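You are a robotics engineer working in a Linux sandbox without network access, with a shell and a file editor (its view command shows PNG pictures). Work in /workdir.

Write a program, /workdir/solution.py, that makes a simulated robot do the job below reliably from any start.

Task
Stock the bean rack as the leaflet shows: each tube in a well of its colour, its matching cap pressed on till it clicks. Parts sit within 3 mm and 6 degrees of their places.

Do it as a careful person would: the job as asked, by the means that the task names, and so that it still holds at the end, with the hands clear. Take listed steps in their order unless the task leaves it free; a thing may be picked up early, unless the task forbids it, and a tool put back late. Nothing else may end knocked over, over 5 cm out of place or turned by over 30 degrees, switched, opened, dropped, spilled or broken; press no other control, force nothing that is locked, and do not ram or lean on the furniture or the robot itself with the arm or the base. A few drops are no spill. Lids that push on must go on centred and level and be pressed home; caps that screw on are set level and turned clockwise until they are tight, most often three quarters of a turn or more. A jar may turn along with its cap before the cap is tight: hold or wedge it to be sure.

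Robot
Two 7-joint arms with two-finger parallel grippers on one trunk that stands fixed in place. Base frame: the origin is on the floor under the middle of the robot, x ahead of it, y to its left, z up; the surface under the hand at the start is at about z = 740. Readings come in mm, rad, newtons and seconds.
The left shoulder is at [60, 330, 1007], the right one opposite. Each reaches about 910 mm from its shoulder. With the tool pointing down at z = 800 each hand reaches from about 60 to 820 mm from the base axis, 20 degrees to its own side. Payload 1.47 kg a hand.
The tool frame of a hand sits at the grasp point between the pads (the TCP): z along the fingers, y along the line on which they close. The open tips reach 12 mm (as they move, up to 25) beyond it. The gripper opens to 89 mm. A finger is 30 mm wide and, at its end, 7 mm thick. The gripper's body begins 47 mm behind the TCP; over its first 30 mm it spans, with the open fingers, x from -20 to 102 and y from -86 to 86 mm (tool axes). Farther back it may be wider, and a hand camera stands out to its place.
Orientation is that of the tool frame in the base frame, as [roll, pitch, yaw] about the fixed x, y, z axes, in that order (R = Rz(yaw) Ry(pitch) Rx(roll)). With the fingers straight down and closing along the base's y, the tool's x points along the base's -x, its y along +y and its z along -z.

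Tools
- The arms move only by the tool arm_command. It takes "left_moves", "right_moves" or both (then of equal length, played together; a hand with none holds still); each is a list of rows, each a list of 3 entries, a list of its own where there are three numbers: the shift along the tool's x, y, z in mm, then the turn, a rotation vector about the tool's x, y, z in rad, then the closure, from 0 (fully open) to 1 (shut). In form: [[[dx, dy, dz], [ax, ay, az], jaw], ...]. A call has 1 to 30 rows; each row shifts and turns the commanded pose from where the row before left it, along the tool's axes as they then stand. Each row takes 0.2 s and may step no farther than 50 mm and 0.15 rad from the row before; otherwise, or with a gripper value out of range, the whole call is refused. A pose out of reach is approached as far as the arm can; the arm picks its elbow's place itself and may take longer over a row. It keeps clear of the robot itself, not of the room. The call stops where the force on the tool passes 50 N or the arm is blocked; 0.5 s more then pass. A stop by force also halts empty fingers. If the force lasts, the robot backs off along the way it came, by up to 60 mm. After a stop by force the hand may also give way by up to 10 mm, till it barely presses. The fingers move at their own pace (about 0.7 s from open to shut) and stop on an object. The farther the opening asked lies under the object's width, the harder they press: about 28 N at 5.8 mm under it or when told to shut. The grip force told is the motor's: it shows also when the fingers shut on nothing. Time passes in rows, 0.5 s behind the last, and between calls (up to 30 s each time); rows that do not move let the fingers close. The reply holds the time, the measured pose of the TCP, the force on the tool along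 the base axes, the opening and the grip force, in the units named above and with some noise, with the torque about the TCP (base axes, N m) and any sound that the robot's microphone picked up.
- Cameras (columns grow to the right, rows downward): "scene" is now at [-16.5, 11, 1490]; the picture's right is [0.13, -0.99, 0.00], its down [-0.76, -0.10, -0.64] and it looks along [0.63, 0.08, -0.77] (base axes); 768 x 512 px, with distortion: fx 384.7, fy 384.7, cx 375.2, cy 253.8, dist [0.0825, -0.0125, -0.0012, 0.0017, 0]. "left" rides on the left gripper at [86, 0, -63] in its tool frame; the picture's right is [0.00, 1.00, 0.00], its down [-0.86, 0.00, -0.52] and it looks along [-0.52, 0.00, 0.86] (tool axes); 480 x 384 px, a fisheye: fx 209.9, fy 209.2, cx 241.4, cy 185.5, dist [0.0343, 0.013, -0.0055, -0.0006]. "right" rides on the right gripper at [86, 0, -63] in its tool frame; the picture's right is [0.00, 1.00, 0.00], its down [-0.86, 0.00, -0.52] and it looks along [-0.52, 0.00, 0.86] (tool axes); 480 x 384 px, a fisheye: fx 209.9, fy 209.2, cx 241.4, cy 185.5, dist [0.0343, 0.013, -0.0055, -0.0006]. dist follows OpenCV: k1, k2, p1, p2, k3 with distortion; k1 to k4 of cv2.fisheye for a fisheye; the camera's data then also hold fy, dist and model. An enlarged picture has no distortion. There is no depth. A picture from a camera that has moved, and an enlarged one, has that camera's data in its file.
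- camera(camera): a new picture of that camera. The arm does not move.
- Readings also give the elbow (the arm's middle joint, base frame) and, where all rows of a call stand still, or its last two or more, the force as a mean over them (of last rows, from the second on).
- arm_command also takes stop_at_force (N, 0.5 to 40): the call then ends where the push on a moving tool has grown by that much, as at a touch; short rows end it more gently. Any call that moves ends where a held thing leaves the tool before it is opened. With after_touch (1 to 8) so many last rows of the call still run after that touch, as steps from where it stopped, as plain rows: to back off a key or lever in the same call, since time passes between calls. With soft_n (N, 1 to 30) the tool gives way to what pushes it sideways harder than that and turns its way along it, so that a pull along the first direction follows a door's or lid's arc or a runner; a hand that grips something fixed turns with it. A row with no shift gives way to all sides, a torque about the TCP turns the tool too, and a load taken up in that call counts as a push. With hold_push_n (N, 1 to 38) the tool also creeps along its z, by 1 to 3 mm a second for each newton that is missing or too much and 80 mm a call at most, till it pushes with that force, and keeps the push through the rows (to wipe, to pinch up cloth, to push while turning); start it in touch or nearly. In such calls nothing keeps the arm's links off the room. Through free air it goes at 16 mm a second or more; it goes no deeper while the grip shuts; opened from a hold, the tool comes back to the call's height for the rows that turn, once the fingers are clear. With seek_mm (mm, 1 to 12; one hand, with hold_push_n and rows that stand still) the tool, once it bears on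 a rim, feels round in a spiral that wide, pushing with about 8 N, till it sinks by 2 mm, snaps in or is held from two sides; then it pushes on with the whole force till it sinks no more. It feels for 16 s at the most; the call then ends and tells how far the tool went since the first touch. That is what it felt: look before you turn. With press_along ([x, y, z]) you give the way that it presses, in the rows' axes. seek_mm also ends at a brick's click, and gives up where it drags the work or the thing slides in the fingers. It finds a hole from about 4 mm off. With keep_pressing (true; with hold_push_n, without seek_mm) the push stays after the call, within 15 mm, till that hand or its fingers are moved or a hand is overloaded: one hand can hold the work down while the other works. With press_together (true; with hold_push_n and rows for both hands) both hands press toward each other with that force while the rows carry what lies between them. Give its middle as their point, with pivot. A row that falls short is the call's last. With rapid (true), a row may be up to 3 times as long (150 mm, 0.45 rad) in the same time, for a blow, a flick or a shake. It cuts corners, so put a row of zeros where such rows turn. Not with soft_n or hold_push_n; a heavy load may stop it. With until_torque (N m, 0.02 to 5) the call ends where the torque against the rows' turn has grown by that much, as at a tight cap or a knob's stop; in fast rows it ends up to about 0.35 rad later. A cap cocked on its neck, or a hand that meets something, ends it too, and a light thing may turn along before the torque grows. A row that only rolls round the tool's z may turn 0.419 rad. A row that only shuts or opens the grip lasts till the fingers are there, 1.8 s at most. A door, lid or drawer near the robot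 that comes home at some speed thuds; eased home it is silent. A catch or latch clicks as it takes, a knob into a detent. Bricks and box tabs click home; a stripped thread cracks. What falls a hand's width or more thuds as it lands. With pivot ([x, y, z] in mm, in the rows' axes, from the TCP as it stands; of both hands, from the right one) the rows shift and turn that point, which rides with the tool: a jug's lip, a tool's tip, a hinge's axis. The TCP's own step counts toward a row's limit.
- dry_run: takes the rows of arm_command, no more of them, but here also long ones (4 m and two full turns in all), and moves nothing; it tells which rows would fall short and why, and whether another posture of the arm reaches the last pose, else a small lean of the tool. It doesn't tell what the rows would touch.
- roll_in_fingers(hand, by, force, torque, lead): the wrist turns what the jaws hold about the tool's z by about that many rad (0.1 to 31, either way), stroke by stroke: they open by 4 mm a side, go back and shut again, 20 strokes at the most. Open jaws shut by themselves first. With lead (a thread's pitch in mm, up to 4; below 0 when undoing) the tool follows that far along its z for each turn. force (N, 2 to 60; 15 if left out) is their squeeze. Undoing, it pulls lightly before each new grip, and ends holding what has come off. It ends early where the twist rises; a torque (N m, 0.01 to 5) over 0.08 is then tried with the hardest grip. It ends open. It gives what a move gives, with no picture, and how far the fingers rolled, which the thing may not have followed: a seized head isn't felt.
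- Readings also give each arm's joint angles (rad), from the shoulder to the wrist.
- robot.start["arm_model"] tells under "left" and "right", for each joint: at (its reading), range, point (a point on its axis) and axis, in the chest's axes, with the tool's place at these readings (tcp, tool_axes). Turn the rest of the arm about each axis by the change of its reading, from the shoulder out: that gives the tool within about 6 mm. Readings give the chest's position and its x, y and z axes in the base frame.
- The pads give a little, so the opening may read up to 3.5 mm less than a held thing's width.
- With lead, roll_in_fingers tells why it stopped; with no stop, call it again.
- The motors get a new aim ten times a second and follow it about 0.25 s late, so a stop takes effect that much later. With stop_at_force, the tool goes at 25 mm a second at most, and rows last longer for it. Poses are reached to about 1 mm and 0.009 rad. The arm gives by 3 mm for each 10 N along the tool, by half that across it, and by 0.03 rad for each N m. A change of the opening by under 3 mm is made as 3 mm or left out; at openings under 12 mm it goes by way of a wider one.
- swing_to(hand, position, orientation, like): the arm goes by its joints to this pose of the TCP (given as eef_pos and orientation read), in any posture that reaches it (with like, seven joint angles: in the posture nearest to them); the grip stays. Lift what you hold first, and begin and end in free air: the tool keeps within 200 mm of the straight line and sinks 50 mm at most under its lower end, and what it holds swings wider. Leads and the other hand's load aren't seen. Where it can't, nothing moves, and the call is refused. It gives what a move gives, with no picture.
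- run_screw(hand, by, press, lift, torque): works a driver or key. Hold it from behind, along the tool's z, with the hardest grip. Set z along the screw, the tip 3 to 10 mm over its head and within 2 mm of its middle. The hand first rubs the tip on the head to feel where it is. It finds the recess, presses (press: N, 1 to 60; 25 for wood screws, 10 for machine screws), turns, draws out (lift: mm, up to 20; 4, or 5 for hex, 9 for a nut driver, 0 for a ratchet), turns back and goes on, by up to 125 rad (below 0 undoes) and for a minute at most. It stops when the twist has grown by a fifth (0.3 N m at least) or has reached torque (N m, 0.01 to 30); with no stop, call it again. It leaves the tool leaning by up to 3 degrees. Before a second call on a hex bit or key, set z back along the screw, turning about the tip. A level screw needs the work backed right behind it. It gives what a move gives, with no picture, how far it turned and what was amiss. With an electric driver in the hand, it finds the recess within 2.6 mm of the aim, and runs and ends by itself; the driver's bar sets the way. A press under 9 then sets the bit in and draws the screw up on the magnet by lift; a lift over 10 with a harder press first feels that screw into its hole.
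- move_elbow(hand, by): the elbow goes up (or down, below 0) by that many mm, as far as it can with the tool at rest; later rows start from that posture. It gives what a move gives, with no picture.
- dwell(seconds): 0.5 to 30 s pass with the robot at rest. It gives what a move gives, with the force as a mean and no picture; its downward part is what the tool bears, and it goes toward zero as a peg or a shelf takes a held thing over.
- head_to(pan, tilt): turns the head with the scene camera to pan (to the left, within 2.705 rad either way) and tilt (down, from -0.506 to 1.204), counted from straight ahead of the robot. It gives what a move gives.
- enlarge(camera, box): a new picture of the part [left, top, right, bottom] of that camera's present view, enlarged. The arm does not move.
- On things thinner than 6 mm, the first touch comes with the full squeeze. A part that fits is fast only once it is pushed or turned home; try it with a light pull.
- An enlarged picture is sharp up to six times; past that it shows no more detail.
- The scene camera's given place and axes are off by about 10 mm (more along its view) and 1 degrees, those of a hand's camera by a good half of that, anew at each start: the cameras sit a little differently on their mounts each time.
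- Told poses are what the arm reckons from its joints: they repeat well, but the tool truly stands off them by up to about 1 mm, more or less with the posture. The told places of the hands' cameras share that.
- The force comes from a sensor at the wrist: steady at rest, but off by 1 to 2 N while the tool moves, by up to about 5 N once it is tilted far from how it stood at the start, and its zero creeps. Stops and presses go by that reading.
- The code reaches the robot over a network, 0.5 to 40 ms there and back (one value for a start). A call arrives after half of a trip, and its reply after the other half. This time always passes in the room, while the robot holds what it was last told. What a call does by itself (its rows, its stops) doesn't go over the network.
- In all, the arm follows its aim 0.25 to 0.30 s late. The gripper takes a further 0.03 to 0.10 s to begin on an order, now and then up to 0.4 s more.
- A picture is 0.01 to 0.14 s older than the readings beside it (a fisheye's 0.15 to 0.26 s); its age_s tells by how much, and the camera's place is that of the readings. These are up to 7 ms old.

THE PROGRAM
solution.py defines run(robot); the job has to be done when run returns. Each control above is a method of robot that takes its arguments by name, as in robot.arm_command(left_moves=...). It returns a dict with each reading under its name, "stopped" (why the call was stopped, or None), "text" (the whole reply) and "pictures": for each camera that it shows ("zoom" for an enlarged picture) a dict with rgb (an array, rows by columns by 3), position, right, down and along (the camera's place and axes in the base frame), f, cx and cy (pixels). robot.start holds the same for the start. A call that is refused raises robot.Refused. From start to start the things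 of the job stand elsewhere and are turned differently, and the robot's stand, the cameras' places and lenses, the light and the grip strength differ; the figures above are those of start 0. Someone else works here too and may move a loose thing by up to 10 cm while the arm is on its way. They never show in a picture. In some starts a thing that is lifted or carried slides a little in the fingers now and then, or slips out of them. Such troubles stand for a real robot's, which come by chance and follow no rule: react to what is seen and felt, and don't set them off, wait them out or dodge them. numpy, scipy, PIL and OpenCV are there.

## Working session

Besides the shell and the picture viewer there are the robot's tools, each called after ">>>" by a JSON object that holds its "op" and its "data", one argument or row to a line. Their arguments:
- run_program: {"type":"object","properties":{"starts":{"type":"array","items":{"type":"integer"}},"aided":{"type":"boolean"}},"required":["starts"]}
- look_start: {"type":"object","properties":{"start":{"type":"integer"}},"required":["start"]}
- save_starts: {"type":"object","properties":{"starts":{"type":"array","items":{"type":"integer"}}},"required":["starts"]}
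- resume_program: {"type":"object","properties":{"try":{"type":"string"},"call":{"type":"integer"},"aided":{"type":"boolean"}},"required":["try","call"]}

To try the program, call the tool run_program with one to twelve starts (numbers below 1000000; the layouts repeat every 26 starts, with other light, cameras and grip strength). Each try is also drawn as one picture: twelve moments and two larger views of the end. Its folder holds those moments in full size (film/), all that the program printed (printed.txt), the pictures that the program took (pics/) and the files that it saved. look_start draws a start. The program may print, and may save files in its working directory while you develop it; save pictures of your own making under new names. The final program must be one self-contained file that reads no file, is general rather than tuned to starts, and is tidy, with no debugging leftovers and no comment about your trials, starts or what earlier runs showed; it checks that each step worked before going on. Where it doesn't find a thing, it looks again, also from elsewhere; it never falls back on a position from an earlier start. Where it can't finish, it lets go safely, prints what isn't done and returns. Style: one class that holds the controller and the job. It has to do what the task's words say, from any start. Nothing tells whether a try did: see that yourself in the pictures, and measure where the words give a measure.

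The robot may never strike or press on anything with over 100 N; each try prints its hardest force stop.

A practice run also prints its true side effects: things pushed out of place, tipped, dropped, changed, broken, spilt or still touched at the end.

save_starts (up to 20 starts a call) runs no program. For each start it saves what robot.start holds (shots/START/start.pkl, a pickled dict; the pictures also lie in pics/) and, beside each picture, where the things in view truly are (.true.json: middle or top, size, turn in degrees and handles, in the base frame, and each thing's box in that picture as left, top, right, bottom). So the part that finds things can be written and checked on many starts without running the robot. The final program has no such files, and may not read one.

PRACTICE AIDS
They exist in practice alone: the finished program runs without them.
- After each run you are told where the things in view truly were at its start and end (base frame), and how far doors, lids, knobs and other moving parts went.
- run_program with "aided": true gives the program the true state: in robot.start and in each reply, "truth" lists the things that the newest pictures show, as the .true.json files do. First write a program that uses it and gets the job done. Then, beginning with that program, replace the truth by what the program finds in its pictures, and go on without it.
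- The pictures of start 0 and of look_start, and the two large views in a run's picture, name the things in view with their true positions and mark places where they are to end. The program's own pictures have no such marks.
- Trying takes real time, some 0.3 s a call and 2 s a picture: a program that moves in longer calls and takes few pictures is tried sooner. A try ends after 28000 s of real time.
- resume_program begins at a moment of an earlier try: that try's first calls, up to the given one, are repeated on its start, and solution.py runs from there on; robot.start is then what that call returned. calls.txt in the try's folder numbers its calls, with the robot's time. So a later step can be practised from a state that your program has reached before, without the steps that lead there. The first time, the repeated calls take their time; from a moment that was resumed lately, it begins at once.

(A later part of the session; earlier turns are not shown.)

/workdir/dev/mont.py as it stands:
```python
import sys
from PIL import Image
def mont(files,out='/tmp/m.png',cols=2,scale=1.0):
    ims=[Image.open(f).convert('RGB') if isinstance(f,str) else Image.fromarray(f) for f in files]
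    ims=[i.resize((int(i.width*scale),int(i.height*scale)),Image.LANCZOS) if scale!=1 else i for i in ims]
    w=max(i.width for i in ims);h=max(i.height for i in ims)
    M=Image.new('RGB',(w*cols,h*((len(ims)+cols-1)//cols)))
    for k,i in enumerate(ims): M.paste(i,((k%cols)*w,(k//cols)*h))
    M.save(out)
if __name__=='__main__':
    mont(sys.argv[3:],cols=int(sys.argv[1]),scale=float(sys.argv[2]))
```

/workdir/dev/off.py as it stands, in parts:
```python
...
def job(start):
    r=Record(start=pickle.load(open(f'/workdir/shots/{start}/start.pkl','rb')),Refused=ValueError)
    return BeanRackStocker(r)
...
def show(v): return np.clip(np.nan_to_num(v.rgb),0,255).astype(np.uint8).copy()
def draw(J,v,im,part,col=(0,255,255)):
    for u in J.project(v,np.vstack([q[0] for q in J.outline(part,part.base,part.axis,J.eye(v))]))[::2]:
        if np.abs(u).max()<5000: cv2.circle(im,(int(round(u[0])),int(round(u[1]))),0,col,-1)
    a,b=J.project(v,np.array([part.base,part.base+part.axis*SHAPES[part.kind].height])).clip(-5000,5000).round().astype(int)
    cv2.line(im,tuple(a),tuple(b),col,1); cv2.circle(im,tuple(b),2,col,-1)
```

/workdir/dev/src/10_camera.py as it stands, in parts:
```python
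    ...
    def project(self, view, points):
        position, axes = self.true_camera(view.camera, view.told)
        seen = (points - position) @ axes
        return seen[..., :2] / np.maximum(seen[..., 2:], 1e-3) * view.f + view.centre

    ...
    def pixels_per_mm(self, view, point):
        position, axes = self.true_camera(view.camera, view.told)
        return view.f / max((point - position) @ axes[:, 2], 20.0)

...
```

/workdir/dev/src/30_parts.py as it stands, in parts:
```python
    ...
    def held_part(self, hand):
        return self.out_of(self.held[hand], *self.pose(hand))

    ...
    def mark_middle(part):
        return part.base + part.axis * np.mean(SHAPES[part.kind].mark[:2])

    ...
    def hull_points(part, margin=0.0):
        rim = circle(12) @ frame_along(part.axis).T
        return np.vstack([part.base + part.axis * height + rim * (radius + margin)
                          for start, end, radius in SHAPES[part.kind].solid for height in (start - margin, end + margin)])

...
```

>>> {"op": "run_program", "data": {
  "starts": [0,4,7],
  "aided": true
}}

```text
start 0: the program ran to its end; ended at 32 s after 68 calls; force stops 0; side effects: none; picture: runs/011_start0/film.png
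truly, at the start (base frame, mm): tube rack middle [549.0, 35.0, 763.0], turned 172.0 degrees; bean tube middle [760.0, 223.0, 785.0], turned -68.0 degrees; bean tube middle [729.0, 490.0, 755.0], turned -5.0 degrees; bean tube middle [499.0, 227.0, 799.0], turned -24.0 degrees; bean tube middle [661.0, 413.0, 799.0], turned -13.0 degrees; bean tube middle [431.0, 423.0, 755.0], turned -96.0 degrees; bean tube middle [563.0, 158.0, 755.0], turned -2.0 degrees; bean tube middle [714.0, 290.0, 799.0], turned -14.0 degrees; dosing funnel middle [586.0, -263.0, 773.0], turned -23.0 degrees; bean mister middle [432.0, 351.0, 755.0], turned 84.0 degrees; tube cap middle [513.0, -180.0, 758.0], turned -159.0 degrees; tube cap middle [573.0, -193.0, 758.0], turned 180.0 degrees; tube cap middle [609.0, -376.0, 756.0], turned 96.0 degrees; tube cap middle [540.0, -332.0, 758.0], turned -90.0 degrees; tube cap middle [680.0, -332.0, 758.0], turned -90.0 degrees; tube cap middle [693.0, -205.0, 758.0], turned 88.0 degrees
truly, at the end (base frame, mm): tube rack middle [549.0, 35.0, 763.0], turned 172.0 degrees; bean tube middle [760.0, 223.0, 785.0], turned -68.0 degrees; bean tube middle [729.0, 490.0, 755.0], turned -5.0 degrees; bean tube middle [499.0, 227.0, 799.0], turned -24.0 degrees; bean tube middle [661.0, 413.0, 799.0], turned -13.0 degrees; bean tube middle [431.0, 423.0, 755.0], turned -96.0 degrees; bean tube middle [563.0, 158.0, 755.0], turned -2.0 degrees; bean tube middle [714.0, 290.0, 799.0], turned -14.0 degrees; dosing funnel middle [586.0, -263.0, 773.0], turned -23.0 degrees; bean mister middle [432.0, 351.0, 755.0], turned 84.0 degrees; tube cap middle [513.0, -180.0, 758.0], turned -159.0 degrees; tube cap middle [573.0, -193.0, 758.0], turned 180.0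 degrees; tube cap middle [609.0, -376.0, 756.0], turned 96.0 degrees; tube cap middle [540.0, -332.0, 758.0], turned -90.0 degrees; tube cap middle [680.0, -332.0, 758.0], turned -90.0 degrees; tube cap middle [693.0, -205.0, 758.0], turned 88.0 degrees

start 4: the program ran to its end; ended at 1604 s after 1526 calls; force stops 0; side effects: none; picture: runs/011_start4/film.png
truly, at the start (base frame, mm): tube rack middle [573.0, 0.0, 763.0], turned -179.0 degrees; bean tube middle [550.0, 247.0, 799.0], turned 135.0 degrees; bean tube middle [593.0, 62.0, 781.0], turned 77.0 degrees; bean tube middle [530.0, 319.0, 799.0], turned -113.0 degrees; bean tube middle [710.0, 177.0, 799.0], turned 83.0 degrees; bean tube middle [645.0, 272.0, 799.0], turned 139.0 degrees; bean tube middle [711.0, 118.0, 799.0], turned -141.0 degrees; bean tube middle [778.0, 234.0, 755.0], turned 88.0 degrees; dosing funnel middle [452.0, -344.0, 763.0], turned 2.0 degrees; bean mister middle [450.0, 218.0, 755.0], turned 91.0 degrees; tube cap middle [682.0, -373.0, 758.0], turned -94.0 degrees; tube cap middle [589.0, -247.0, 755.0], turned 11.0 degrees; tube cap middle [589.0, -443.0, 758.0], turned -154.0 degrees; tube cap middle [520.0, -478.0, 756.0], turned 156.0 degrees; tube cap middle [531.0, -246.0, 756.0], turned 69.0 degrees; tube cap middle [687.0, -267.0, 758.0], turned 128.0 degrees
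truly, at the end (base frame, mm): tube rack middle [573.0, 0.0, 763.0], turned -179.0 degrees; bean tube middle [655.0, -27.0, 817.0], turned 119.0 degrees; bean tube middle [601.0, -27.0, 817.0], turned -8.0 degrees; bean tube middle [547.0, -28.0, 817.0], turned -143.0 degrees; bean tube middle [493.0, -28.0, 817.0], turned 112.0 degrees; bean tube middle [627.0, 28.0, 799.0], turned 64.0 degrees; bean tube middle [573.0, 28.0, 799.0], turned 173.0 degrees; bean tube middle [520.0, 28.0, 799.0], turned 79.0 degrees; dosing funnel middle [466.0, 27.0, 773.0], turned 137.0 degrees; bean mister middle [681.0, 29.0, 796.0], turned -132.0 degrees; tube cap middle [493.0, -28.0, 862.0], turned -50.0 degrees; tube cap middle [520.0, 28.0, 844.0], turned -74.0 degrees; tube cap middle [627.0, 28.0, 844.0], turned -97.0 degrees; tube cap middle [280.0, -58.0, 748.0], turned -10.0 degrees; tube cap middle [547.0, -28.0, 862.0], turned 16.0 degrees; tube cap middle [655.0, -27.0, 862.0], turned 127.0 degrees

start 7: the program ran to its end; ended at 1613 s after 1743 calls; force stops 0; side effects: cellar tube0 is still touched; picture: runs/011_start7/film.png
truly, at the start (base frame, mm): tube rack middle [594.0, 150.0, 763.0], turned 138.0 degrees; bean tube middle [641.0, 586.0, 755.0], turned -4.0 degrees; bean tube middle [659.0, 517.0, 799.0], turned 22.0 degrees; bean tube middle [540.0, 482.0, 799.0], turned -90.0 degrees; bean tube middle [680.0, 338.0, 799.0], turned -90.0 degrees; bean tube middle [570.0, 345.0, 799.0], turned 89.0 degrees; bean tube middle [782.0, 414.0, 755.0], turned 89.0 degrees; bean tube middle [441.0, 324.0, 755.0], turned 90.0 degrees; dosing funnel middle [524.0, -155.0, 773.0], turned -103.0 degrees; bean mister middle [536.0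, 411.0, 796.0], turned 159.0 degrees; tube cap middle [693.0, -150.0, 758.0], turned 28.0 degrees; tube cap middle [727.0, -216.0, 758.0], turned -36.0 degrees; tube cap middle [619.0, -231.0, 758.0], turned -86.0 degrees; tube cap middle [519.0, -262.0, 758.0], turned 23.0 degrees; tube cap middle [501.0, -58.0, 755.0], turned 39.0 degrees; tube cap middle [704.0, -57.0, 758.0], turned 103.0 degrees
truly, at the end (base frame, mm): tube rack middle [594.0, 150.0, 763.0], turned 138.0 degrees; bean tube middle [301.0, 500.0, 1017.0], turned -56.0 degrees; bean tube middle [659.0, 517.0, 799.0], turned 22.0 degrees; bean tube middle [540.0, 482.0, 799.0], turned -90.0 degrees; bean tube middle [636.0, 75.0, 817.0], turned -120.0 degrees; bean tube middle [570.0, 345.0, 799.0], turned 89.0 degrees; bean tube middle [782.0, 414.0, 755.0], turned 89.0 degrees; bean tube middle [441.0, 324.0, 755.0], turned 90.0 degrees; dosing funnel middle [524.0, -155.0, 773.0], turned -103.0 degrees; bean mister middle [536.0, 411.0, 796.0], turned 159.0 degrees; tube cap middle [693.0, -150.0, 758.0], turned 28.0 degrees; tube cap middle [727.0, -216.0, 758.0], turned -36.0 degrees; tube cap middle [619.0, -231.0, 758.0], turned -86.0 degrees; tube cap middle [519.0, -262.0, 758.0], turned 23.0 degrees; tube cap middle [501.0, -58.0, 755.0], turned 39.0 degrees; tube cap middle [704.0, -57.0, 758.0], turned 103.0 degrees
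```

```bash
cd /workdir/runs; cat 011_start0/out.txt | cut -c1-200; echo; cut -c1-190 011_start4/out.txt | head -130
```

```text
Setback: no leaflet in view
Setback: no leaflet in view
Setback: no leaflet in view
Setback: no leaflet in view
Setback: no leaflet in view
Setback: no leaflet in view
Not done: tube at well 0, tube at well 3, tube at well 1, tube at well 2, cap at well 0, cap at well 3, cap at well 1, cap at well 2, tube at well 5, tube at well 6, tube at well 7, cap at well 5, cap
  68   32.2 END cpu 6 rss 260

  64   45.5 calibrated [573.     0.31 740.  ] -179.1 {'scene': array([  4.66,   4.07, -25.36,  -9.11,   9.48,  -0.51]), 'left': array([ 0.42, -0.74,  6.3 ,  6.01, 10.69, -0.44]), 'right': ar
  72   49.6     rack scene [-0.26  0.13] h -0.11 [0.88]
  99   68.9 survey 16 + 0 boards 2 9 cpu 21
       green cap [ 529.4 -250.3  749. ] t30.5 sh[0.98 0.93 0.94] err[-1.  -0.   0.3] tt32
       green cap [ 588.7 -443.7  750. ] t0.0 sh[0.88 0.98 0.7 ] err[-0.3 -0.7  0.5] tt0
       red cap [ 686.2 -266.8  750. ] t0.0 sh[0.94 1.   0.99] err[-0.8  0.2  0.5] tt0
       blue cap [ 587.9 -250.9  747.5] t25.3 sh[0.92 0.81 0.99] err[-0.7 -0.3  0.2] tt26
       blue cap [ 612.  -367.9  750. ] t0.0 sh[0.95 0.99 0.8 ]
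       red cap [ 681.9 -372.8  750. ] t0.0 sh[0.95 0.98 0.97] err[-0.1  0.2  0.5] tt0
       red cap [ 519.5 -475.   748.8] t27.6 sh[0.69 0.92 0.86] err[-0.7 -0.9  0.3] tt29
       funnel [ 451.1 -344.4  740. ] t0.0 sh[0.67 0.94 0.72] err[-0.9 -0.4  0. ] tt0
       mister [494.9 218.2 755.2] t90.0 sh[0.62 0.98 0.67] err[-1.1 -0.3  0.2] tt90
       blue tube [593.6 100.7 750.7] t53.8 sh[0.64 0.92 0.91] err[ 0.6 -0.8 -1.3] tt53
       green tube [645.6 272.6 750. ] t0.0 sh[0.73 0.86 0.84] err[ 0.6  0.6 -0. ] tt0
       red tube [710.6 176.9 750. ] t0.0 sh[0.56 0.84 0.84] err[ 0.6 -0.1  0. ] tt0
       blue tube [729.2 235.1 755.3] t90.0 sh[0.31 0.83 0.66] err[ 0.1 -0.1  0.3] tt90
       green tube [529.7 319.2 750. ] t0.0 sh[0.75 0.81 0.8 ] err[-0.3  0.2 -0. ] tt0
       red tube [712.  117.7 750. ] t0.0 sh[0.45 0.67 0.72] err[ 1.  -0.3 -0. ] tt0
       red tube [549.7 247.4 750. ] t0.0 sh[0.75 0.72 0.8 ] err[-0.3  0.4  0. ] tt0
  99   68.9 ===== tube 0 try 0 cpu 21
 112   94.0 inspect left red tube [549.6 247.5 750. ] t0.0 sh[0.78 0.84] err[-0.4  0.5  0. ] tt0 moved [-0.2  0.2 -0. ] 16
 112   94.0 take left cost 0.2 lean 10 tilt 10 grade 4 lift 44 base [-12.2   0.   91.2] -> [654. -26. 768.] [0. 0. 1.]
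 116  102.4     take red tube [548.6 247.8 750. ] t0.0 sh[0.77] err[-1.4  0.8  0. ] tt0 dtool [-1.   -0.04 -0.19] dang 0.0
 121  110.2    held [-12.24  -0.    91.44] w 29.6
 124  113.3     measure_held red tube [653.6 -26.9 875.3] t0.4 sh[0.78] err[-0.6  0.4  0.3] tt0 dtool [ 0.47 -0.24 -0.42] dang 0.5
 124  113.3     measure_held red tube [654.3 -27.2 874.3] t1.5 sh[0.78] err[-0.8  0.5 -0.7] tt0 dtool [ 1.02 -0.26  0.68] dang 1.6
 126  114.4     rack left [0.05 0.2 ] h -0.34 [0.78]
 133  119.8     measure_held red tube [654.6 -26.  804.3] t0.7 sh[0.89] err[-0.9  0.4  0.3] tt0 dtool [ 0.38  0.09 -0.03] dang 0.4
 133  119.8     measure_held red tube [655.  -26.2 803.6] t1.4 sh[0.91] err[-1.1  0.4 -0.5] tt0 dtool [0.69 0.1  0.77] dang 1.1
 133  119.8     rack left [-0.26 -0.04] h -0.12 [0.48]
 139  128.2     tap tube from [-0.29 -0.57] at [ 0.41 -0.47 11.82] tool [0.59 0.2 ] False [-0.1, -0.3, -0.4] [0.05, -0.03, 0.01]
 140  130.7     tap tube from [ 0.41 -0.47] at [ 0.47 -0.57  0.42] tool [0.69 0.26] False [-1.1, 0.5, 2.9] [0.06, 0.04, 0.02]
 147  134.2     rack left [-0.26  0.08] h -0.38 [0.61]
 147  134.2     seen_at red tube [653.5 -26.7 768.1] t0.0 sh[0.69] err[-1.5  0.3  0.1] tt0 dtool [ 0.12  0.36 -0.04] dang 0.0
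 147  134.2 ===== tube 3 try 0 cpu 27
 159  143.7 inspect left red tube [709.6 177.4 750. ] t0.0 sh[0.81 0.81] err[-0.4  0.4  0. ] tt0 moved [-1.1  0.5  0. ] 15
 159  143.7 take left cost 0.1 lean 0 tilt 0 grade 4 lift 39 base [ 0.   0.  60.8] -> [492. -28. 768.] [0. 0. 1.]
 163  150.4     take red tube [709.8 178.1 750. ] t0.0 sh[0.83] err[-0.2  1.2  0. ] tt0 dtool [-0.61 -0.48 -0.01] dang 0.0
 167  157.1    held [-0.1  -0.   60.59] w 30.1
 170  160.2     measure_held red tube [491.9 -27.5 875.6] t0.1 sh[0.83] err[-0.1  0.6  0.6] tt0 dtool [ 0.28 -0.1  -0.79] dang 0.2
 170  160.2     measure_held red tube [492.3 -27.9 874.3] t1.7 sh[0.88] err[-0.7  1.2 -0.8] tt0 dtool [ 0.92 -0.08  0.55] dang 1.9
 172  161.3     rack left [1.03 0.3 ] h 0.55 [0.96]
 178  166.0     measure_held red tube [493.2 -28.5 803.5] t0.1 sh[0.73] err[0.2 0.6 1.5] tt0 dtool [ 0.5  -0.13  0.19] dang 0.1
 178  166.0     measure_held red tube [493.4 -28.8 798.7] t4.9 sh[0.88] err[-2.4  3.2 -3.4] tt0 dtool [ 0.89 -0.09  4.97] dang 4.8
 178  166.0 FAIL tube 3 the red tube slid in the fingers
Setback: the red tube slid in the fingers
 187  172.2     rack scene [-0.52 -0.44] h -0.13 [0.87]
 214  192.4 survey 14 + 1 boards 2 9 cpu 45
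 214  192.4 ===== tube 3 try 1 cpu 45
 218  211.6     measure_held red tube [351.1  -9.6 874.7] t0.2 sh[0.73] err[-1.   4.5 -3.3] tt5 dtool [-0.4   0.08 -0.11] dang 0.0
 218  211.6     measure_held red tube [351.1  -9.4 871.9] t3.0 sh[0.8] err[-1.8  7.  -6.1] tt5 dtool [-0.34  0.14  2.7 ] dang 2.8
 221  222.4     set_down [350.5 -14.6 801.8] [0.3, 0.1, -0.1] True
 235  234.0 inspect left red tube [349.  -10.2 740. ] t0.0 sh[0.86 0.83] err[ 0.  -0.2  0. ] tt0 moved [-1.  -0.2  0. ] 15
 235  234.0 take left cost 0.0 lean 0 tilt 0 grade 4 lift 39 base [ 0.   0.  88.8] -> [492. -29. 768.] [0. 0. 1.]
 239  239.7     take red tube [349.2  -9.2 740. ] t0.0 sh[0.88] err[0.2 0.8 0. ] tt0 dtool [-0.86 -0.44 -0.01] dang 0.0
 244  247.1    held [ 0.04 -0.   89.49] w 30.1
 247  249.6     measure_held red tube [492.3 -28.4 875.6] t0.4 sh[0.81] err[-0.9  0.9 -0.4] tt0 dtool [-0.08 -0.17 -0.41] dang 0.4
 247  249.6     measure_held red tube [492.9 -29.  873.9] t2.3 sh[0.81] err[-1.4  1.4 -2.2] tt0 dtool [ 0.8  -0.22  1.36] dang 2.3
 249  250.7     rack left [0.43 0.24] h 0.09 [0.98]
 255  255.3     measure_held red tube [492.8 -28.9 803.7] t0.7 sh[0.84] err[-0.6  0.5 -0.3] tt0 dtool [ 0.48 -0.08  0.02] dang 0.3
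 255  255.3     measure_held red tube [493.  -29.2 802.1] t2.1 sh[0.81] err[-1.2  1.1 -1.9] tt0 dtool [ 0.89 -0.04  1.63] dang 1.7
 255  255.3     rack left [-0.14  0.42] h -0.49 [0.82]
 260  262.7     tap tube from [-0.11  0.1 ] at [-0.01 -0.2  12.19] tool [0.13 0.15] False [0.2, -0.3, -0.6] [0.03, 0.02, 0.01]
 261  265.5     tap tube from [-0.01 -0.2 ] at [ 0.19 -0.2   0.79] tool [0.28 0.01] True [0.2, -0.5, 0.3] [0.08, 0.04, 0.01]
 268  268.9     rack left [-0.2   0.11] h -0.59 [0.76]
 268  268.9     seen_at red tube [492.2 -27.5 768.1] t0.1 sh[0.88] err[-0.8  0.5  0.1] tt0 dtool [-0.33 -0.25 -0.13] dang 0.1
 268  268.9 ===== tube 1 try 0 cpu 50
 281  282.3 inspect right blue tube [592.6 101.6 751.7] t53.5 sh[0.97 0.77] err[-0.4  0.2 -0.2] tt53 moved [-1.2  0.9  1.3] 14
 281  282.3 take right cost 1.7 lean -45 tilt 9 grade 4 lift 44 base [59.4  0.  71.2] -> [350. -10. 740.] [0. 0. 1.]
 286  290.6     take blue tube [592.5 101.6 751.7] t53.5 sh[1.] err[-0.5  0.2 -0.2] tt53 dtool [-0.02 -0.05 -0.01] dang 0.0
 291  298.6    held [59.15  0.   71.07] w 29.6
 294  302.2     measure_held blue tube [350.8  -9.2 875.2] t0.2 sh[0.97] err[0.7 0.8 0.2] tt0 dtool [ 0.09 -0.28 -0.49] dang 0.0
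 294  302.2     measure_held blue tube [350.8  -9.3 875.3] t0.1 sh[0.97] err[0.9 0.8 0.3] tt0 dtool [ 0.03 -0.27 -0.55] dang 0.2
 296  310.8     set_down [356.5  -8.4 832. ] [-0.4, -0.6, 0.5] True
 310  323.0 inspect right blue tube [347.7 -10.5 740. ] t0.0 sh[0.72 0.83] err[-0.3  0.5  0. ] tt0 moved [-2.3 -0.5  0. ] 14
 310  323.0 take right cost 0.0 lean 0 tilt 0 grade 4 lift 39 base [ 0.   0.  92.3] -> [600. -26. 768.] [0. 0. 1.]
 314  328.6     take blue tube [347.8 -10.8 740. ] t0.0 sh[0.72] err[-0.2  0.2  0. ] tt0 dtool [-0.15  0.29 -0.01] dang 0.0
 318  335.2    held [-0.06  0.   92.09] w 29.6
 321  338.2     measure_held blue tube [600.3 -26.3 875.4] t0.3 sh[0.8] err[ 0.  -0.4  0.4] tt1 dtool [-0.02 -0.17 -0.28] dang 0.3
 321  338.2     measure_held blue tube [600.5 -26.3 873.2] t1.9 sh[0.81] err[-1.  -1.  -1.8] tt1 dtool [ 0.18 -0.14  1.88] dang 1.9
 323  339.3     rack right [-0.01 -0.98] h 0.60 [0.97]
 330  344.8     measure_held blue tube [600.7 -27.2 803.6] t0.6 sh[0.75] err[-0.7 -0.3  0.6] tt1 dtool [0.47 0.11 0.09] dang 0.3
 330  344.8     measure_held blue tube [600.7 -27.2 800.8] t2.3 sh[0.81] err[-2.  -1.1 -2.2] tt1 dtool [0.44 0.1  2.85] dang 2.0
 330  344.8     rack right [ 0.09 -0.  ] h 0.56 [0.68]
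 334  351.4     tap tube from [0.03 0.12] at [ 0.03  0.12 12.45] tool [ 0.08 -0.09] False [0.1, 0.0, -0.3] [0.06, -0.03, 0.0]
 335  354.0     tap tube from [0.03 0.12] at [ 0.03  0.12 -0.25] tool [ 0.08 -0.09] False [-0.4, -0.6, 2.4] [0.01, 0.01, 0.01]
 342  357.4     rack right [-0.03 -0.  ] h 0.52 [0.71]
 342  357.4     seen_at blue tube [600.  -27.9 768. ] t0.1 sh[0.84] err[-0.   0.1  0. ] tt0 dtool [-0.66  0.36 -0.04] dang 0.1
 342  357.4 ===== tube 2 try 0 cpu 57
 355  369.2 inspect left green tube [529.6 319.3 750. ] t0.0 sh[0.88 0.84] err[-0.4  0.3  0. ] tt0 moved [-0.2 -0.2  0. ] 13
 355  369.2 take left cost 0.0 lean 0 tilt 0 grade 4 lift 39 base [ 0.   0.  92.3] -> [546. -28. 768.] [0. 0. 1.]
 359  375.4     take green tube [528.9 319.2 750. ] t0.0 sh[0.83] err[-1.1  0.2  0. ] tt0 dtool [-0.7   0.12 -0.01] dang 0.0
 366  384.8    held [ 0.37 -0.   91.89] w 30.1
 370  389.9     measure_held green tube [547.5 -26.6 874.9] t0.4 sh[0.81] err[-0.7  0.6 -0.1] tt0 dtool [ 0.18 -0.08 -0.33] dang 0.4
 370  389.9     measure_held green tube [548.  -26.9 873.3] t2.0 sh[0.81] err[-1.4  1.  -1.7] tt0 dtool [ 0.76 -0.09  1.32] dang 1.9
 372  391.0     rack left [0.23 0.35] h -0.02 [0.98]
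 379  397.2     measure_held green tube [546.3 -28.6 804.1] t0.7 sh[0.84] err[-1.2  0.7  0.1] tt0 dtool [0.43 0.08 0.08] dang 0.3
 379  397.2     measure_held green tube [546.6 -28.8 801.6] t2.5 sh[0.86] err[-2.3  1.3 -2.4] tt0 dtool [0.75 0.08 2.51] dang 2.1
 379  397.2     rack left [-0.43  0.12] h -0.11 [0.87]
 385  405.4     tap tube from [ 0.86 -0.01] at [ 0.46 -0.01 11.96] tool [ 0.4  -0.22] False [0.2, -0.1, -0.4] [0.02, 0.03, 0.01]
 386  408.3     tap tube from [ 0.46 -0.01] at [ 0.26 -0.01  0.26] tool [ 0.23 -0.12] True [0.4, -0.4, 0.3] [0.03, 0.07, 0.01]
 393  411.7     rack left [-0.09  0.19] h -0.46 [0.79]
 393  411.7     seen_at green tube [545.8 -26.9 768. ] t0.1 sh[0.88] err[-1.3  1.1  0. ] tt0 dtool [-0.51 -0.28 -0.01] dang 0.1
 393  411.7 ===== cap 0 try 0 cpu 62
 406  423.3 inspect right red cap [ 520.  -473.8  748.1] t28.9 sh[0.94 0.8 ] err[-0.4  0.2 -0.5] tt29 moved [ 0.4  1.4 -0.8] 12
 406  423.3 take right cost 2.3 lean 10 tilt 19 grade 4 lift 39 base [-1.5  0.  30.2] -> [350. -10. 740.] [0. 0. 1.]
 410  429.4     take red cap [ 520.5 -474.4  748.1] t28.9 sh[0.55] err[ 0.  -0.4 -0.5] tt29 dtool [ 0.52 -0.47 -0.18] dang 0.0
 414  436.4    held [-0.78  0.   30.93] w 35.5
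 417  440.8     measure_held red cap [350.1 -10.4 875.6] t0.2 sh[0.82] err[ 0.1 -0.4  0.1] tt1 dtool [-0.39 -0.35 -0.42] dang 0.1
 417  440.8     measure_held red cap [350.2 -11.  875.2] t2.2 sh[0.9] err[ 0.1 -0.7 -0.3] tt1 dtool [-1.04 -0.41 -0.13] dang 2.2
 419  449.5     set_down [351.2 -13.2 770.4] [0.1, -0.3, 0.3] True
 433  461.5 inspect right red cap [349.7  -9.1 740. ] t0.0 sh[0.95 0.98] err[-0.3 -0.1  0.5] tt0 moved [-0.3  0.9 -0. ] 12
 433  461.5 take right cost 1.6 lean 0 tilt 0 grade 4 lift 39 base [ 0.   0.  26.9] -> [654. -26. 854.] [0. 0. 1.]
 437  466.1     take red cap [349.6  -9.1 740. ] t0.0 sh[0.86] err[-0.4 -0.1  0.5] tt0 dtool [-0.09 -0.07 -0.01] dang 0.0
 441  472.0 FAIL cap 0 the fingers did not close on the red cap
Setback: the fingers did not close on the red cap
 450  478.1     rack scene [ 0.2  -0.65] h -0.07 [0.97]
 477  498.3 survey 11 + 4 boards 2 9 cpu 75
 477  498.3 ===== cap 0 try 1 cpu 75
 489  515.7 inspect right red cap [ 686.8 -266.8  750. ] t0.0 sh[0.91 0.88] err[-0.2  0.2  0.5] tt0 moved [0.3 0.1 0. ] 11
 489  515.7 take right cost 1.8 lean 0 tilt 0 grade 4 lift 39 base [ 0.   0.  26.9] -> [654. -27. 854.] [0. 0. 1.]
 493  522.3     take red cap [ 686.9 -266.8  750. ] t0.0 sh[0.82] err[-0.1  0.2  0.5] tt0 dtool [ 0.11  0.12 -0.  ] dang 0.0
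 498  530.0    held [-0.25 -0.   26.6 ] w 35.5
 501  533.2     measure_held red cap [655.  -28.8 892.5] t0.5 sh[0.82] err[ 0.1  0.2 -0. ] tt0 dtool [-0.13 -0.35  0.01] dang 0.3
 501  533.2     measure_held red cap [654.4 -29.4 891.9] t1.7 sh[0.78] err[-0.4 -0.2 -0.6] tt0 dtool [-1.02 -0.39  0.58] dang 1.6
 503  534.3     rack right [-0.    0.18] h 0.57 [0.97]
 510  537.7     measure_held red cap [654.  -26.6 891.4] t0.8 sh[0.84] err[ 0.1  0.5 -0.1] tt0 dtool [-0.04  0.04 -0.02] dang 0.3
 510  537.7     measure_held red cap [653.5 -27.  891. ] t1.7 sh[0.82] err[-0.3  0.2 -0.5] tt0 dtool [-0.7  -0.03  0.41] dang 1.3
 510  537.7     rack right [-0.16 -0.41] h -0.02 [0.78]
 510  537.7     aim red tube [654.1 -27.2 768. ] t0.0 sh[0.78] err[-0.9 -0.2 -0. ] tt0 dtool [-0.1   0.23 -0.01] dang 0.0
```

View /workdir/runs/011_start4/film.png

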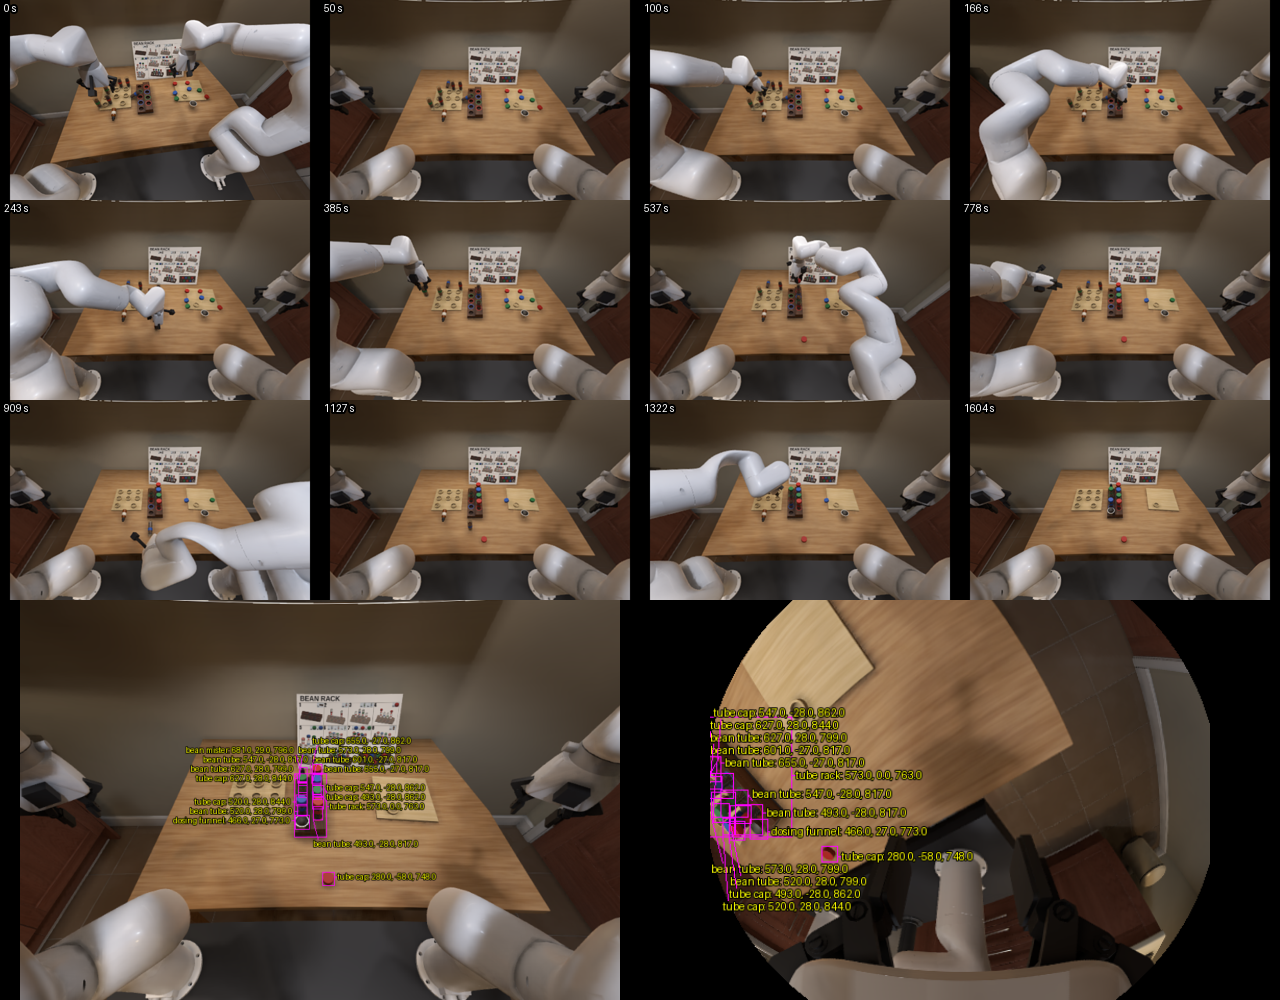

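```bash
cd /workdir/runs; sed -n '130,175p' 011_start4/out.txt | cut -c1-170;  grep -E "=====|FAIL|tap|!|END|survey" 011_start4/out.txt | sed -n '30,200p' | cut -c1-150
```

```text
 510  537.7     aim red tube [654.1 -27.2 768. ] t0.0 sh[0.78] err[-0.9 -0.2 -0. ] tt0 dtool [-0.1   0.23 -0.01] dang 0.0
 516  546.5     tap cap from [ 0.34 -0.36] at [ 0.24 -0.26  5.12] tool [-0.02  0.36] False [-0.1, -0.1, 0.2] [0.02, -0.01, 0.0]
 517  548.0     tap cap from [ 0.24 -0.26] at [ 0.44 -0.16 -0.28] tool [0.2  0.43] False [-0.1, -0.2, 2.7] [0.05, 0.01, -0.01]
 524  551.8     rack right [-0.01  0.02] h -0.14 [0.75]
 524  551.8     seen_at red cap [654.7 -27.  854.5] t0.0 sh[0.89] err[-0.3  0.  -0. ] tt0 dtool [0.53 0.51 0.03] dang 0.0
 528  555.8     seen_at red cap [654.5 -27.  854.6] t0.0 sh[0.97] err[-0.5  0.   0.1] tt0 dtool [0.24 0.41 0.  ] dang 0.0
 531  560.0     press [658.  -28.8 895.9] [-0.4, -0.4, 3.8] False
 532  560.8     press [657.9 -28.4 895.7] [-0.7, -0.9, 7.0] False
 533  561.6     press [658.1 -28.3 895.6] [-0.8, -1.3, 10.3] False
 534  562.3     press [658.1 -28.1 895.4] [-0.9, -2.0, 14.9] False
 535  563.1     press [657.9 -28.3 895.3] [-0.6, -1.7, 17.3] False
 536  563.9     press [657.8 -28.  895. ] [-0.4, -2.0, 20.1] False
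 537  564.7    ! arm_command None ['heard: snap']
 537  564.7     press [657.2 -28.4 894.2] [-0.2, -1.9, 24.1] False
 538  566.0     press [657.6 -28.2 894.7] [0.3, 0.2, 0.8] False
 539  567.0 ===== cap 3 try 0 cpu 78
 551  575.5 inspect right red cap [ 682. -373.  750.] t0.0 sh[0.9  0.88] err[-0.  -0.   0.5] tt0 moved [-0.1 -0.2  0. ] 10
 551  575.5 take right cost 1.4 lean 0 tilt 0 grade 4 lift 39 base [ 0.   0.  26.9] -> [492. -29. 854.] [0. 0. 1.]
 555  580.7     take red cap [ 681.1 -372.9  750. ] t0.0 sh[0.72] err[-0.9  0.1  0.5] tt0 dtool [-0.88 -0.13 -0.01] dang 0.0
 559  588.2    held [-0.46  0.   27.09] w 35.5
 562  591.7     measure_held red cap [493.7 -28.  893.6] t0.1 sh[0.82] err[-0.3  0.   0.1] tt0 dtool [ 1.11 -0.48 -0.05] dang 0.3
 562  591.7     measure_held red cap [493.4 -28.4 893.2] t1.4 sh[0.77] err[-0.5 -0.3 -0.3] tt0 dtool [ 0.56 -0.43  0.3 ] dang 1.5
 564  592.8     rack right [0.67 1.06] h 0.07 [0.95]
 571  596.2     measure_held red cap [492.7 -28.3 890.9] t0.5 sh[0.76] err[-0.3 -0.3  0.4] tt0 dtool [-0.03  0.26 -0.36] dang 0.3
 571  596.2     measure_held red cap [492.3 -28.6 890.6] t1.3 sh[0.77] err[-0.5 -0.5  0.1] tt0 dtool [-0.52  0.24 -0.08] dang 1.1
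 571  596.2     rack right [ 0.08 -0.51] h -0.28 [0.75]
 571  596.2     aim red tube [492.6 -28.7 767.7] t0.0 sh[0.88] err[-0.4 -0.7 -0.3] tt0 dtool [-0.46  0.21 -0.02] dang 0.0
 577  605.0     tap cap from [ 0.94 -0.58] at [ 0.64 -0.28  6.37] tool [0.25 0.65] False [0.0, 0.0, 0.0] [0.02, 0.02, 0.0]
 578  606.7     tap cap from [ 0.64 -0.28] at [0.94 0.22 0.47] tool [0.82 0.51] False [-0.9, 0.0, 3.5] [-0.03, 0.05, -0.01]
 585  610.0     rack right [-0.39  0.22] h -0.32 [0.75]
 585  610.0     seen_at red cap [493.1 -28.2 854.7] t0.0 sh[0.93] err[0.1 0.8 0.2] tt0 dtool [ 0.41  0.63 -0.2 ] dang 0.0
 589  613.6     seen_at red cap [493.4 -28.1 854.6] t0.0 sh[0.93] err[0.4 0.9 0.1] tt0 dtool [ 0.81  0.62 -0.05] dang 0.0
 594  619.4     press [493.6 -27.5 895.3] [-0.5, -0.6, 3.5] False
 595  620.2     press [493.8 -27.5 895.2] [-1.4, -1.1, 9.1] False
 596  621.0     press [494.  -27.6 895.1] [-2.8, -1.1, 13.6] False
 597  621.8     press [494.  -27.1 895.1] [-3.5, -1.7, 19.1] False
 598  622.5    ! arm_command None ['heard: snap']
 598  622.5     press [494.1 -27.3 893.9] [-4.5, -1.4, 21.9] False
 599  623.7     press [493.2 -27.6 894.5] [0.1, 0.2, 0.8] False
 600  624.7 ===== cap 1 try 0 cpu 80
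 612  632.6 inspect right blue cap [ 612.2 -368.1  750. ] t0.0 sh[0.92 0.72] moved [ 0.4  0.  -0. ] 9
 612  632.6 take right cost 1.4 lean 0 tilt 0 grade 4 lift 39 base [ 0.   0.  26.9] -> [600. -27. 854.] [0. 0. 1.]
 616  637.8     take blue cap [ 612.4 -367.6  750. ] t0.0 sh[0.6] dtool [ 0.2  -0.53 -0.  ] dang 0.0
 620  645.5    held [-0.15  0.   26.4 ] w 36.0
 623  648.2     measure_held blue cap [599.6 -27.  898.2] t0.5 sh[0.68] dtool [-0.03 -0.43  0.12] dang 0.3
 623  648.2     measure_held blue cap [599.2 -27.4 897.9] t1.5 sh[0.74] dtool [-0.56 -0.38  0.43] dang 1.3
 638  661.9     tap cap from [0.2  0.31] at [ 0.78  0.42 -0.12] tool [0.84 0.26] False [-0.6, -0.5, 3.2] [-0.02, 0.03, -0.01]
 659  678.4    ! arm_command None ['heard: snap']
 661  680.8 ===== cap 2 try 0 cpu 83
 725  754.7     tap cap from [-0.19 -0.13] at [ 0.51 -0.03  5.58] tool [0.49 0.16] False [0.1, 0.0, 0.0] [0.0, 0.01, 0.0]
 726  756.4     tap cap from [ 0.51 -0.03] at [ 0.81  0.47 -0.22] tool [ 0.9  -0.24] False [-0.6, -0.4, 2.9] [0.01, 0.04, 0.01]
 742  769.2    ! arm_command None ['heard: snap']
 744  771.2 ===== tube 5 try 0 cpu 88
 782  813.0     tap tube from [-0.38 -0.09] at [-0.08 -0.59 11.96] tool [0.55 0.23] False [0.4, -0.5, -0.4] [0.07, 0.04, 0.0]
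 783  815.6     tap tube from [-0.08 -0.59] at [ 0.42 -0.64  0.26] tool [ 0.72 -0.24] False [-0.2, 0.2, 2.8] [0.07, 0.11, 0.01]
 790  819.4 ===== tube 6 try 0 cpu 92
 826  857.3     tap tube from [-0.03 -0.26] at [ 0.34 -0.31 12.6 ] tool [ 0.44 -0.14] False [0.6, -0.1, -0.4] [0.01, 0.06, -0.02]
 827  860.2     tap tube from [ 0.34 -0.31] at [ 0.59 -0.66  0.12] tool [ 0.87 -0.18] True [0.2, 0.5, -0.1] [0.09, 0.04, 0.0]
 834  864.0 ===== tube 7 try 0 cpu 95
 926  980.2 FAIL tube 7 the blue tube slid in the fingers
 962 1004.8 survey 4 + 10 boards 2 9 cpu 110
 962 1004.8 ===== tube 7 try 1 cpu 110
1003 1063.4 FAIL tube 7 the blue tube slid in the fingers
1040 1088.2 survey 3 + 10 boards 2 9 cpu 122
1040 1088.2 ===== tube 7 try 2 cpu 122
1082 1153.8     tap tube from [-0.3  -0.02] at [-0.11  0.24 12.2 ] tool [0.26 0.02] False [-1.2, 0.4, -0.2] [0.07, 0.07, -0.01]
1083 1156.4     tap tube from [-0.11  0.24] at [-0.02 -0.12  0.2 ] tool [-0.09 -0.08] False [-1.1, 0.9, 2.9] [0.08, 0.06, 0.0]
1090 1160.4 ===== cap 5 try 0 cpu 125
1128 1199.0     tap cap from [-0.9  -0.18] at [-0.6  -0.08  6.55] tool [-0.48 -0.36] False [-0.1, -0.1, 0.3] [0.03, -0.02, -0.02]
1129 1200.8     tap cap from [-0.6  -0.08] at [ 0.08  0.11 -0.15] tool [ 0.14 -0.02] False [-0.3, -0.4, 3.2] [0.06, -0.02, -0.02]
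1150 1219.5    ! arm_command None ['heard: snap']
1152 1222.1 ===== cap 6 try 0 cpu 128
1152 1222.1 FAIL cap 6 no red cap in view
1187 1243.6 survey 3 + 12 boards 2 9 cpu 137
1187 1243.6 ===== cap 6 try 1 cpu 137
1187 1243.6 FAIL cap 6 no red cap in view
1222 1274.8 survey 3 + 12 boards 2 9 cpu 148
1222 1274.8 ===== cap 6 try 2 cpu 148
1222 1274.8 FAIL cap 6 no red cap in view
1257 1305.8 survey 3 + 12 boards 2 9 cpu 156
1257 1305.8 ===== cap 6 try 3 cpu 156
1257 1305.8 FAIL cap 6 no red cap in view
1292 1336.0 survey 3 + 12 boards 2 9 cpu 164
1292 1336.0 ===== cap 6 try 4 cpu 165
1292 1336.0 FAIL cap 6 no red cap in view
1327 1364.5 survey 3 + 12 boards 2 9 cpu 175
1327 1364.5 ===== cap 6 try 5 cpu 175
1327 1364.5 FAIL cap 6 no red cap in view
1327 1364.5 ===== cap 7 try 0 cpu 175
1388 1446.9     tap cap from [-0.1  -0.08] at [0.5  0.32 5.39] tool [ 0.5  -0.32] False [-0.4, -0.4, 0.5] [0.05, -0.05, -0.02]
1389 1448.5     tap cap from [0.5  0.32] at [ 0.43  0.12 -0.01] tool [ 0.43 -0.12] False [-0.9, -0.6, 3.2] [-0.01, -0.02, -0.02]
1409 1465.5    ! arm_command None ['heard: snap']
1411 1467.7 ===== mister 4 try 0 cpu 179
1473 1545.7     tap mister from [-0.26 -0.14] at [ 0.54 -0.14 12.51] tool [0.4 0.4] False [0.0, -0.1, 0.0] [0.02, -0.01, -0.01]
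1474 1548.6     tap mister from [ 0.54 -0.14] at [0.34 0.26 1.41] tool [ 0.42 -0.05] True [0.0, -0.2, 0.9] [0.01, -0.08, -0.01]
1481 1552.4 ===== funnel 8 try 0 cpu 185
1517 1594.2     tap funnel from [-0.09  0.05] at [-0.01  0.03 11.77] tool [0.03 0.01] False [-0.2, -0.1, 0.1] [0.02, -0.01, 0.0]
1518 1597.0     tap funnel from [-0.01  0.03] at [0.18 0.39 0.37] tool [0.15 0.4 ] True [-0.1, -0.1, 0.7] [0.05, -0.03, 0.02]
1526 1603.9 END cpu 188 rss 602
```

```bash
cd /workdir/runs; grep -vE "^       " 011_start7/out.txt | head -60 | cut -c1-170; du -sh 011_*
```

```text
  64   43.6 calibrated [593.78 149.17 740.  ] 138.2 {'scene': array([ 6.3 , -3.26,  1.51,  6.53,  1.22, -3.67]), 'left': array([-1.63,  7.99, -3.65, -1.67, 12.92,  6.69])
  72   47.7     rack scene [0.08 0.04] h -0.13 [0.88]
  99   66.1 survey 16 + 0 boards 2 9 cpu 22
  99   66.1 ===== tube 0 try 0 cpu 22
 112   92.6 inspect left red tube [680.  337.6 750. ] t0.0 sh[0.83 0.77] err[-0.  -0.4  0. ] tt0 moved [ 0.3 -0.3  0. ] 16
 112   92.6 take left cost 0.0 lean 0 tilt 0 grade 4 lift 39 base [ 0.   0.  92.3] -> [636.  74. 768.] [0. 0. 1.]
 116   99.4     take red tube [679.4 337.5 750. ] t0.0 sh[0.75] err[-0.6 -0.5  0. ] tt0 dtool [-0.56  0.16 -0.  ] dang 0.0
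 120  105.8    held [ 0.59  0.   92.59] w 30.0
 123  108.3     measure_held red tube [635.9  73.7 875.4] t0.2 sh[0.81] err[-0.2 -0.2  0.4] tt0 dtool [ 0.66  0.47 -0.3 ] dang 0.2
 123  108.3     measure_held red tube [636.5  73.5 875.2] t0.8 sh[0.81] err[-0.2 -0.2  0.2] tt0 dtool [ 1.26  0.45 -0.09] dang 0.9
 125  109.3     rack left [0.31 0.37] h 0.65 [0.96]
 132  114.6     measure_held red tube [635.9  74.7 804.5] t0.4 sh[0.81] err[-0.4 -0.2  0.5] tt0 dtool [ 0.18 -0.06 -0.4 ] dang 0.2
 132  114.6     measure_held red tube [636.1  74.6 804. ] t0.9 sh[0.81] err[-0.6 -0.1 -0. ] tt0 dtool [ 0.44 -0.06  0.12] dang 0.7
 132  114.6     rack left [-0.19 -0.04] h 1.22 [0.65]
 137  121.7     tap tube from [-0.31  0.12] at [ 0.17 -0.19 12.98] tool [0.24 0.08] False [0.0, -0.7, 0.3] [-0.09, -0.05, 0.0]
 138  124.2     tap tube from [ 0.17 -0.19] at [ 0.39 -0.24 -0.72] tool [0.46 0.01] False [-1.4, 0.0, 3.2] [0.02, 0.0, -0.01]
 145  127.5     rack left [0.1  0.04] h 0.53 [0.75]
 145  127.5     seen_at red tube [635.9  74.7 768.2] t0.1 sh[0.84] err[-0.1 -0.3  0.2] tt0 dtool [ 0.15 -0.08 -0.22] dang 0.1
 145  127.5 ===== tube 3 try 0 cpu 28
 158  136.7 inspect left red tube [635.9 537.  755.3] t90.0 sh[0.95 0.95] err[-0.8 -0.2  0.3] tt90 moved [-1.1 -1.  -0. ] 15
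 158  136.7 take left cost 0.3 lean 90 tilt 0 grade 4 lift 134 base [-84.    0.   11.8] -> [469.  10. 755.] [-1.  0.  0.]
 162  141.8     take red tube [635.8 537.  755.3] t90.0 sh[0.92] err[-0.9 -0.2  0.3] tt90 dtool [ 0.05 -0.06 -0.  ] dang 0.1
 167  155.1    held [-83.61   0.    11.1 ] w 29.3
 167  155.1 FAIL tube 3 the red tube cannot be put down as it is held
Setback: the red tube cannot be put down as it is held
 175  158.4     rack scene [-0.1  -0.39] h -0.11 [0.88]
 202  176.0 survey 14 + 1 boards 2 9 cpu 46
 202  176.0 ===== tube 3 try 1 cpu 46
 202  176.0 FAIL tube 3 no place to put the red tube down
Setback: no place to put the red tube down
 210  192.6     rack scene [-0.01 -0.01] h -0.09 [0.87]
 237  211.3 survey 14 + 1 boards 2 9 cpu 61
 237  211.3 ===== tube 3 try 2 cpu 62
 237  211.3 FAIL tube 3 no place to put the red tube down
Setback: no place to put the red tube down
 245  227.6     rack scene [ 0. -0.] h -0.10 [0.86]
 272  244.9 survey 14 + 1 boards 2 9 cpu 74
 272  244.9 ===== tube 3 try 3 cpu 74
 272  244.9 FAIL tube 3 no place to put the red tube down
Setback: no place to put the red tube down
 280  258.7     rack scene [-0.01  0.  ] h -0.10 [0.87]
 307  276.9 survey 14 + 1 boards 2 9 cpu 89
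 307  276.9 ===== tube 3 try 4 cpu 89
 307  276.9 FAIL tube 3 no place to put the red tube down
Setback: no place to put the red tube down
 315  292.9     rack scene [ 0.01 -0.  ] h -0.09 [0.87]
 342  310.9 survey 14 + 1 boards 2 9 cpu 106
 342  310.9 ===== tube 3 try 5 cpu 106
 342  310.9 FAIL tube 3 no place to put the red tube down
Setback: no place to put the red tube down
 342  310.9 ===== tube 1 try 0 cpu 106
 342  310.9 FAIL tube 1 no place to put the red tube down
Setback: no place to put the red tube down
 350  328.9     rack scene [-0. -0.] h -0.09 [0.87]
 377  348.8 survey 14 + 1 boards 2 9 cpu 118
 377  348.8 ===== tube 1 try 1 cpu 118
 377  348.8 FAIL tube 1 no place to put the red tube down
Setback: no place to put the red tube down
 385  361.6     rack scene [-0.   -0.01] h -0.09 [0.87]
 412  380.2 survey 14 + 1 boards 2 9 cpu 129
27M	011_start0
406M	011_start4
892M	011_start7
```

```bash
cd /workdir/dev; cat > dump.py <<'E'
from off import *
import os
def load(path):
    """job with the dumped state, and its views"""
    s=int(os.path.dirname(path).split('start')[-1])
    st=s if os.path.exists(f'/workdir/shots/{s}/start.pkl') else s%26
    J=job(st if os.path.exists(f'/workdir/shots/{st}/start.pkl') else 0)
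    state,views=pickle.load(open(path,'rb'))
    J.__dict__.update(state)
    if J.bare_table is None:
        fs=[f for f in sorted(glob.glob(os.path.dirname(path)+'/s*_survey.pkl')) if f<=path]
        if fs: J.bare_table=pickle.load(open(fs[-1],'rb'))[0]['bare_table']
    V=[]
    for v in views:
        rgb=cv2.imdecode(v['rgb'],1).astype(np.float32)/0.7
        rgb[(rgb==0).all(axis=2)&(cv2.erode((rgb.sum(axis=2)==0).astype(np.uint8),np.ones((3,3)))>0)]=np.nan
        V.append(Record(**dict(v,rgb=rgb,maps={})))
    return J,V
def files(run,tag): return sorted(glob.glob(f'/workdir/runs/{run}/s*_{tag}.pkl'))
def crop(J,v,im,pts,size=420):
    p=J.project(v,pts); lo=np.maximum(p.min(0),0).astype(int); hi=np.maximum(p.max(0),lo+10).astype(int)
    c=im[lo[1]:hi[1],lo[0]:hi[0]]; k=size/max(c.shape[:2]); return cv2.resize(c,None,fx=k,fy=k,interpolation=cv2.INTER_AREA if k<1 else cv2.INTER_CUBIC)
E
cat > v1.py <<'E'
from dump import *
ims=[]
for n in sys.argv[2:]:
    J,V=load(glob.glob(f'/workdir/runs/{sys.argv[1]}/s{int(n):04d}_held.pkl')[0]); v=V[-1]
    p=J.held_part(v.camera); im=show(v); draw(J,v,im,p); print(n,v.rgb.shape,v.f,J.pixels_per_mm(v,J.mark_middle(p)))
    ims.append(crop(J,v,im,J.hull_points(p,8),520))
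mont(ims,cols=3)
E
ls ../runs/011_start4/*held.pkl | xargs -n1 basename | tr '\n' ' '; OMP_NUM_THREADS=1 python3 v1.py 011_start4 133 178 255 294 510 1510
```

```text
s0124_held.pkl s0133_held.pkl s0170_held.pkl s0178_held.pkl s0218_held.pkl s0247_held.pkl s0255_held.pkl s0294_held.pkl s0321_held.pkl s0330_held.pkl s0370_held.pkl s0379_held.pkl s0417_held.pkl s0501_held.pkl s0510_held.pkl s0562_held.pkl s0571_held.pkl s0623_held.pkl s0631_held.pkl s0686_held.pkl s0714_held.pkl s0722_held.pkl s0768_held.pkl s0776_held.pkl s0815_held.pkl s0823_held.pkl s0859_held.pkl s0889_held.pkl s0918_held.pkl s0926_held.pkl s0966_held.pkl s0995_held.pkl s1003_held.pkl s1043_held.pkl s1072_held.pkl s1080_held.pkl s1114_held.pkl s1122_held.pkl s1351_held.pkl s1378_held.pkl s1386_held.pkl s1435_held.pkl s1462_held.pkl s1471_held.pkl s1505_held.pkl s1515_held.pkl 133 (923, 690, 3) 775.95 6.241909037255205
178 (930, 589, 3) 542.5999999999999 5.6834463915235895
255 (927, 636, 3) 685.25 5.67154265392839
294 (480, 480, 3) 362.9 3.101245911852044
510 (922, 665, 3) 834.3499999999999 7.171367914100777Traceback (most recent call last):
  File "/workdir/dev/v1.py", line 4, in <module>
    J,V=load(glob.glob(f'/workdir/runs/{sys.argv[1]}/s{int(n):04d}_held.pkl')[0]); v=V[-1]
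             ~~~~~~~~~~~~~~~~~~~~~~~~~~~~~~~~~~~~~~~~~~~~~~~~~~~~~~~~~~~~~~~~^^^
IndexError: list index out of range
```

```bash
cd /workdir/dev; OMP_NUM_THREADS=1 python3 v1.py 011_start4 133 178 294 510 1471 1515 >/dev/null
```

```text
(no output)
```

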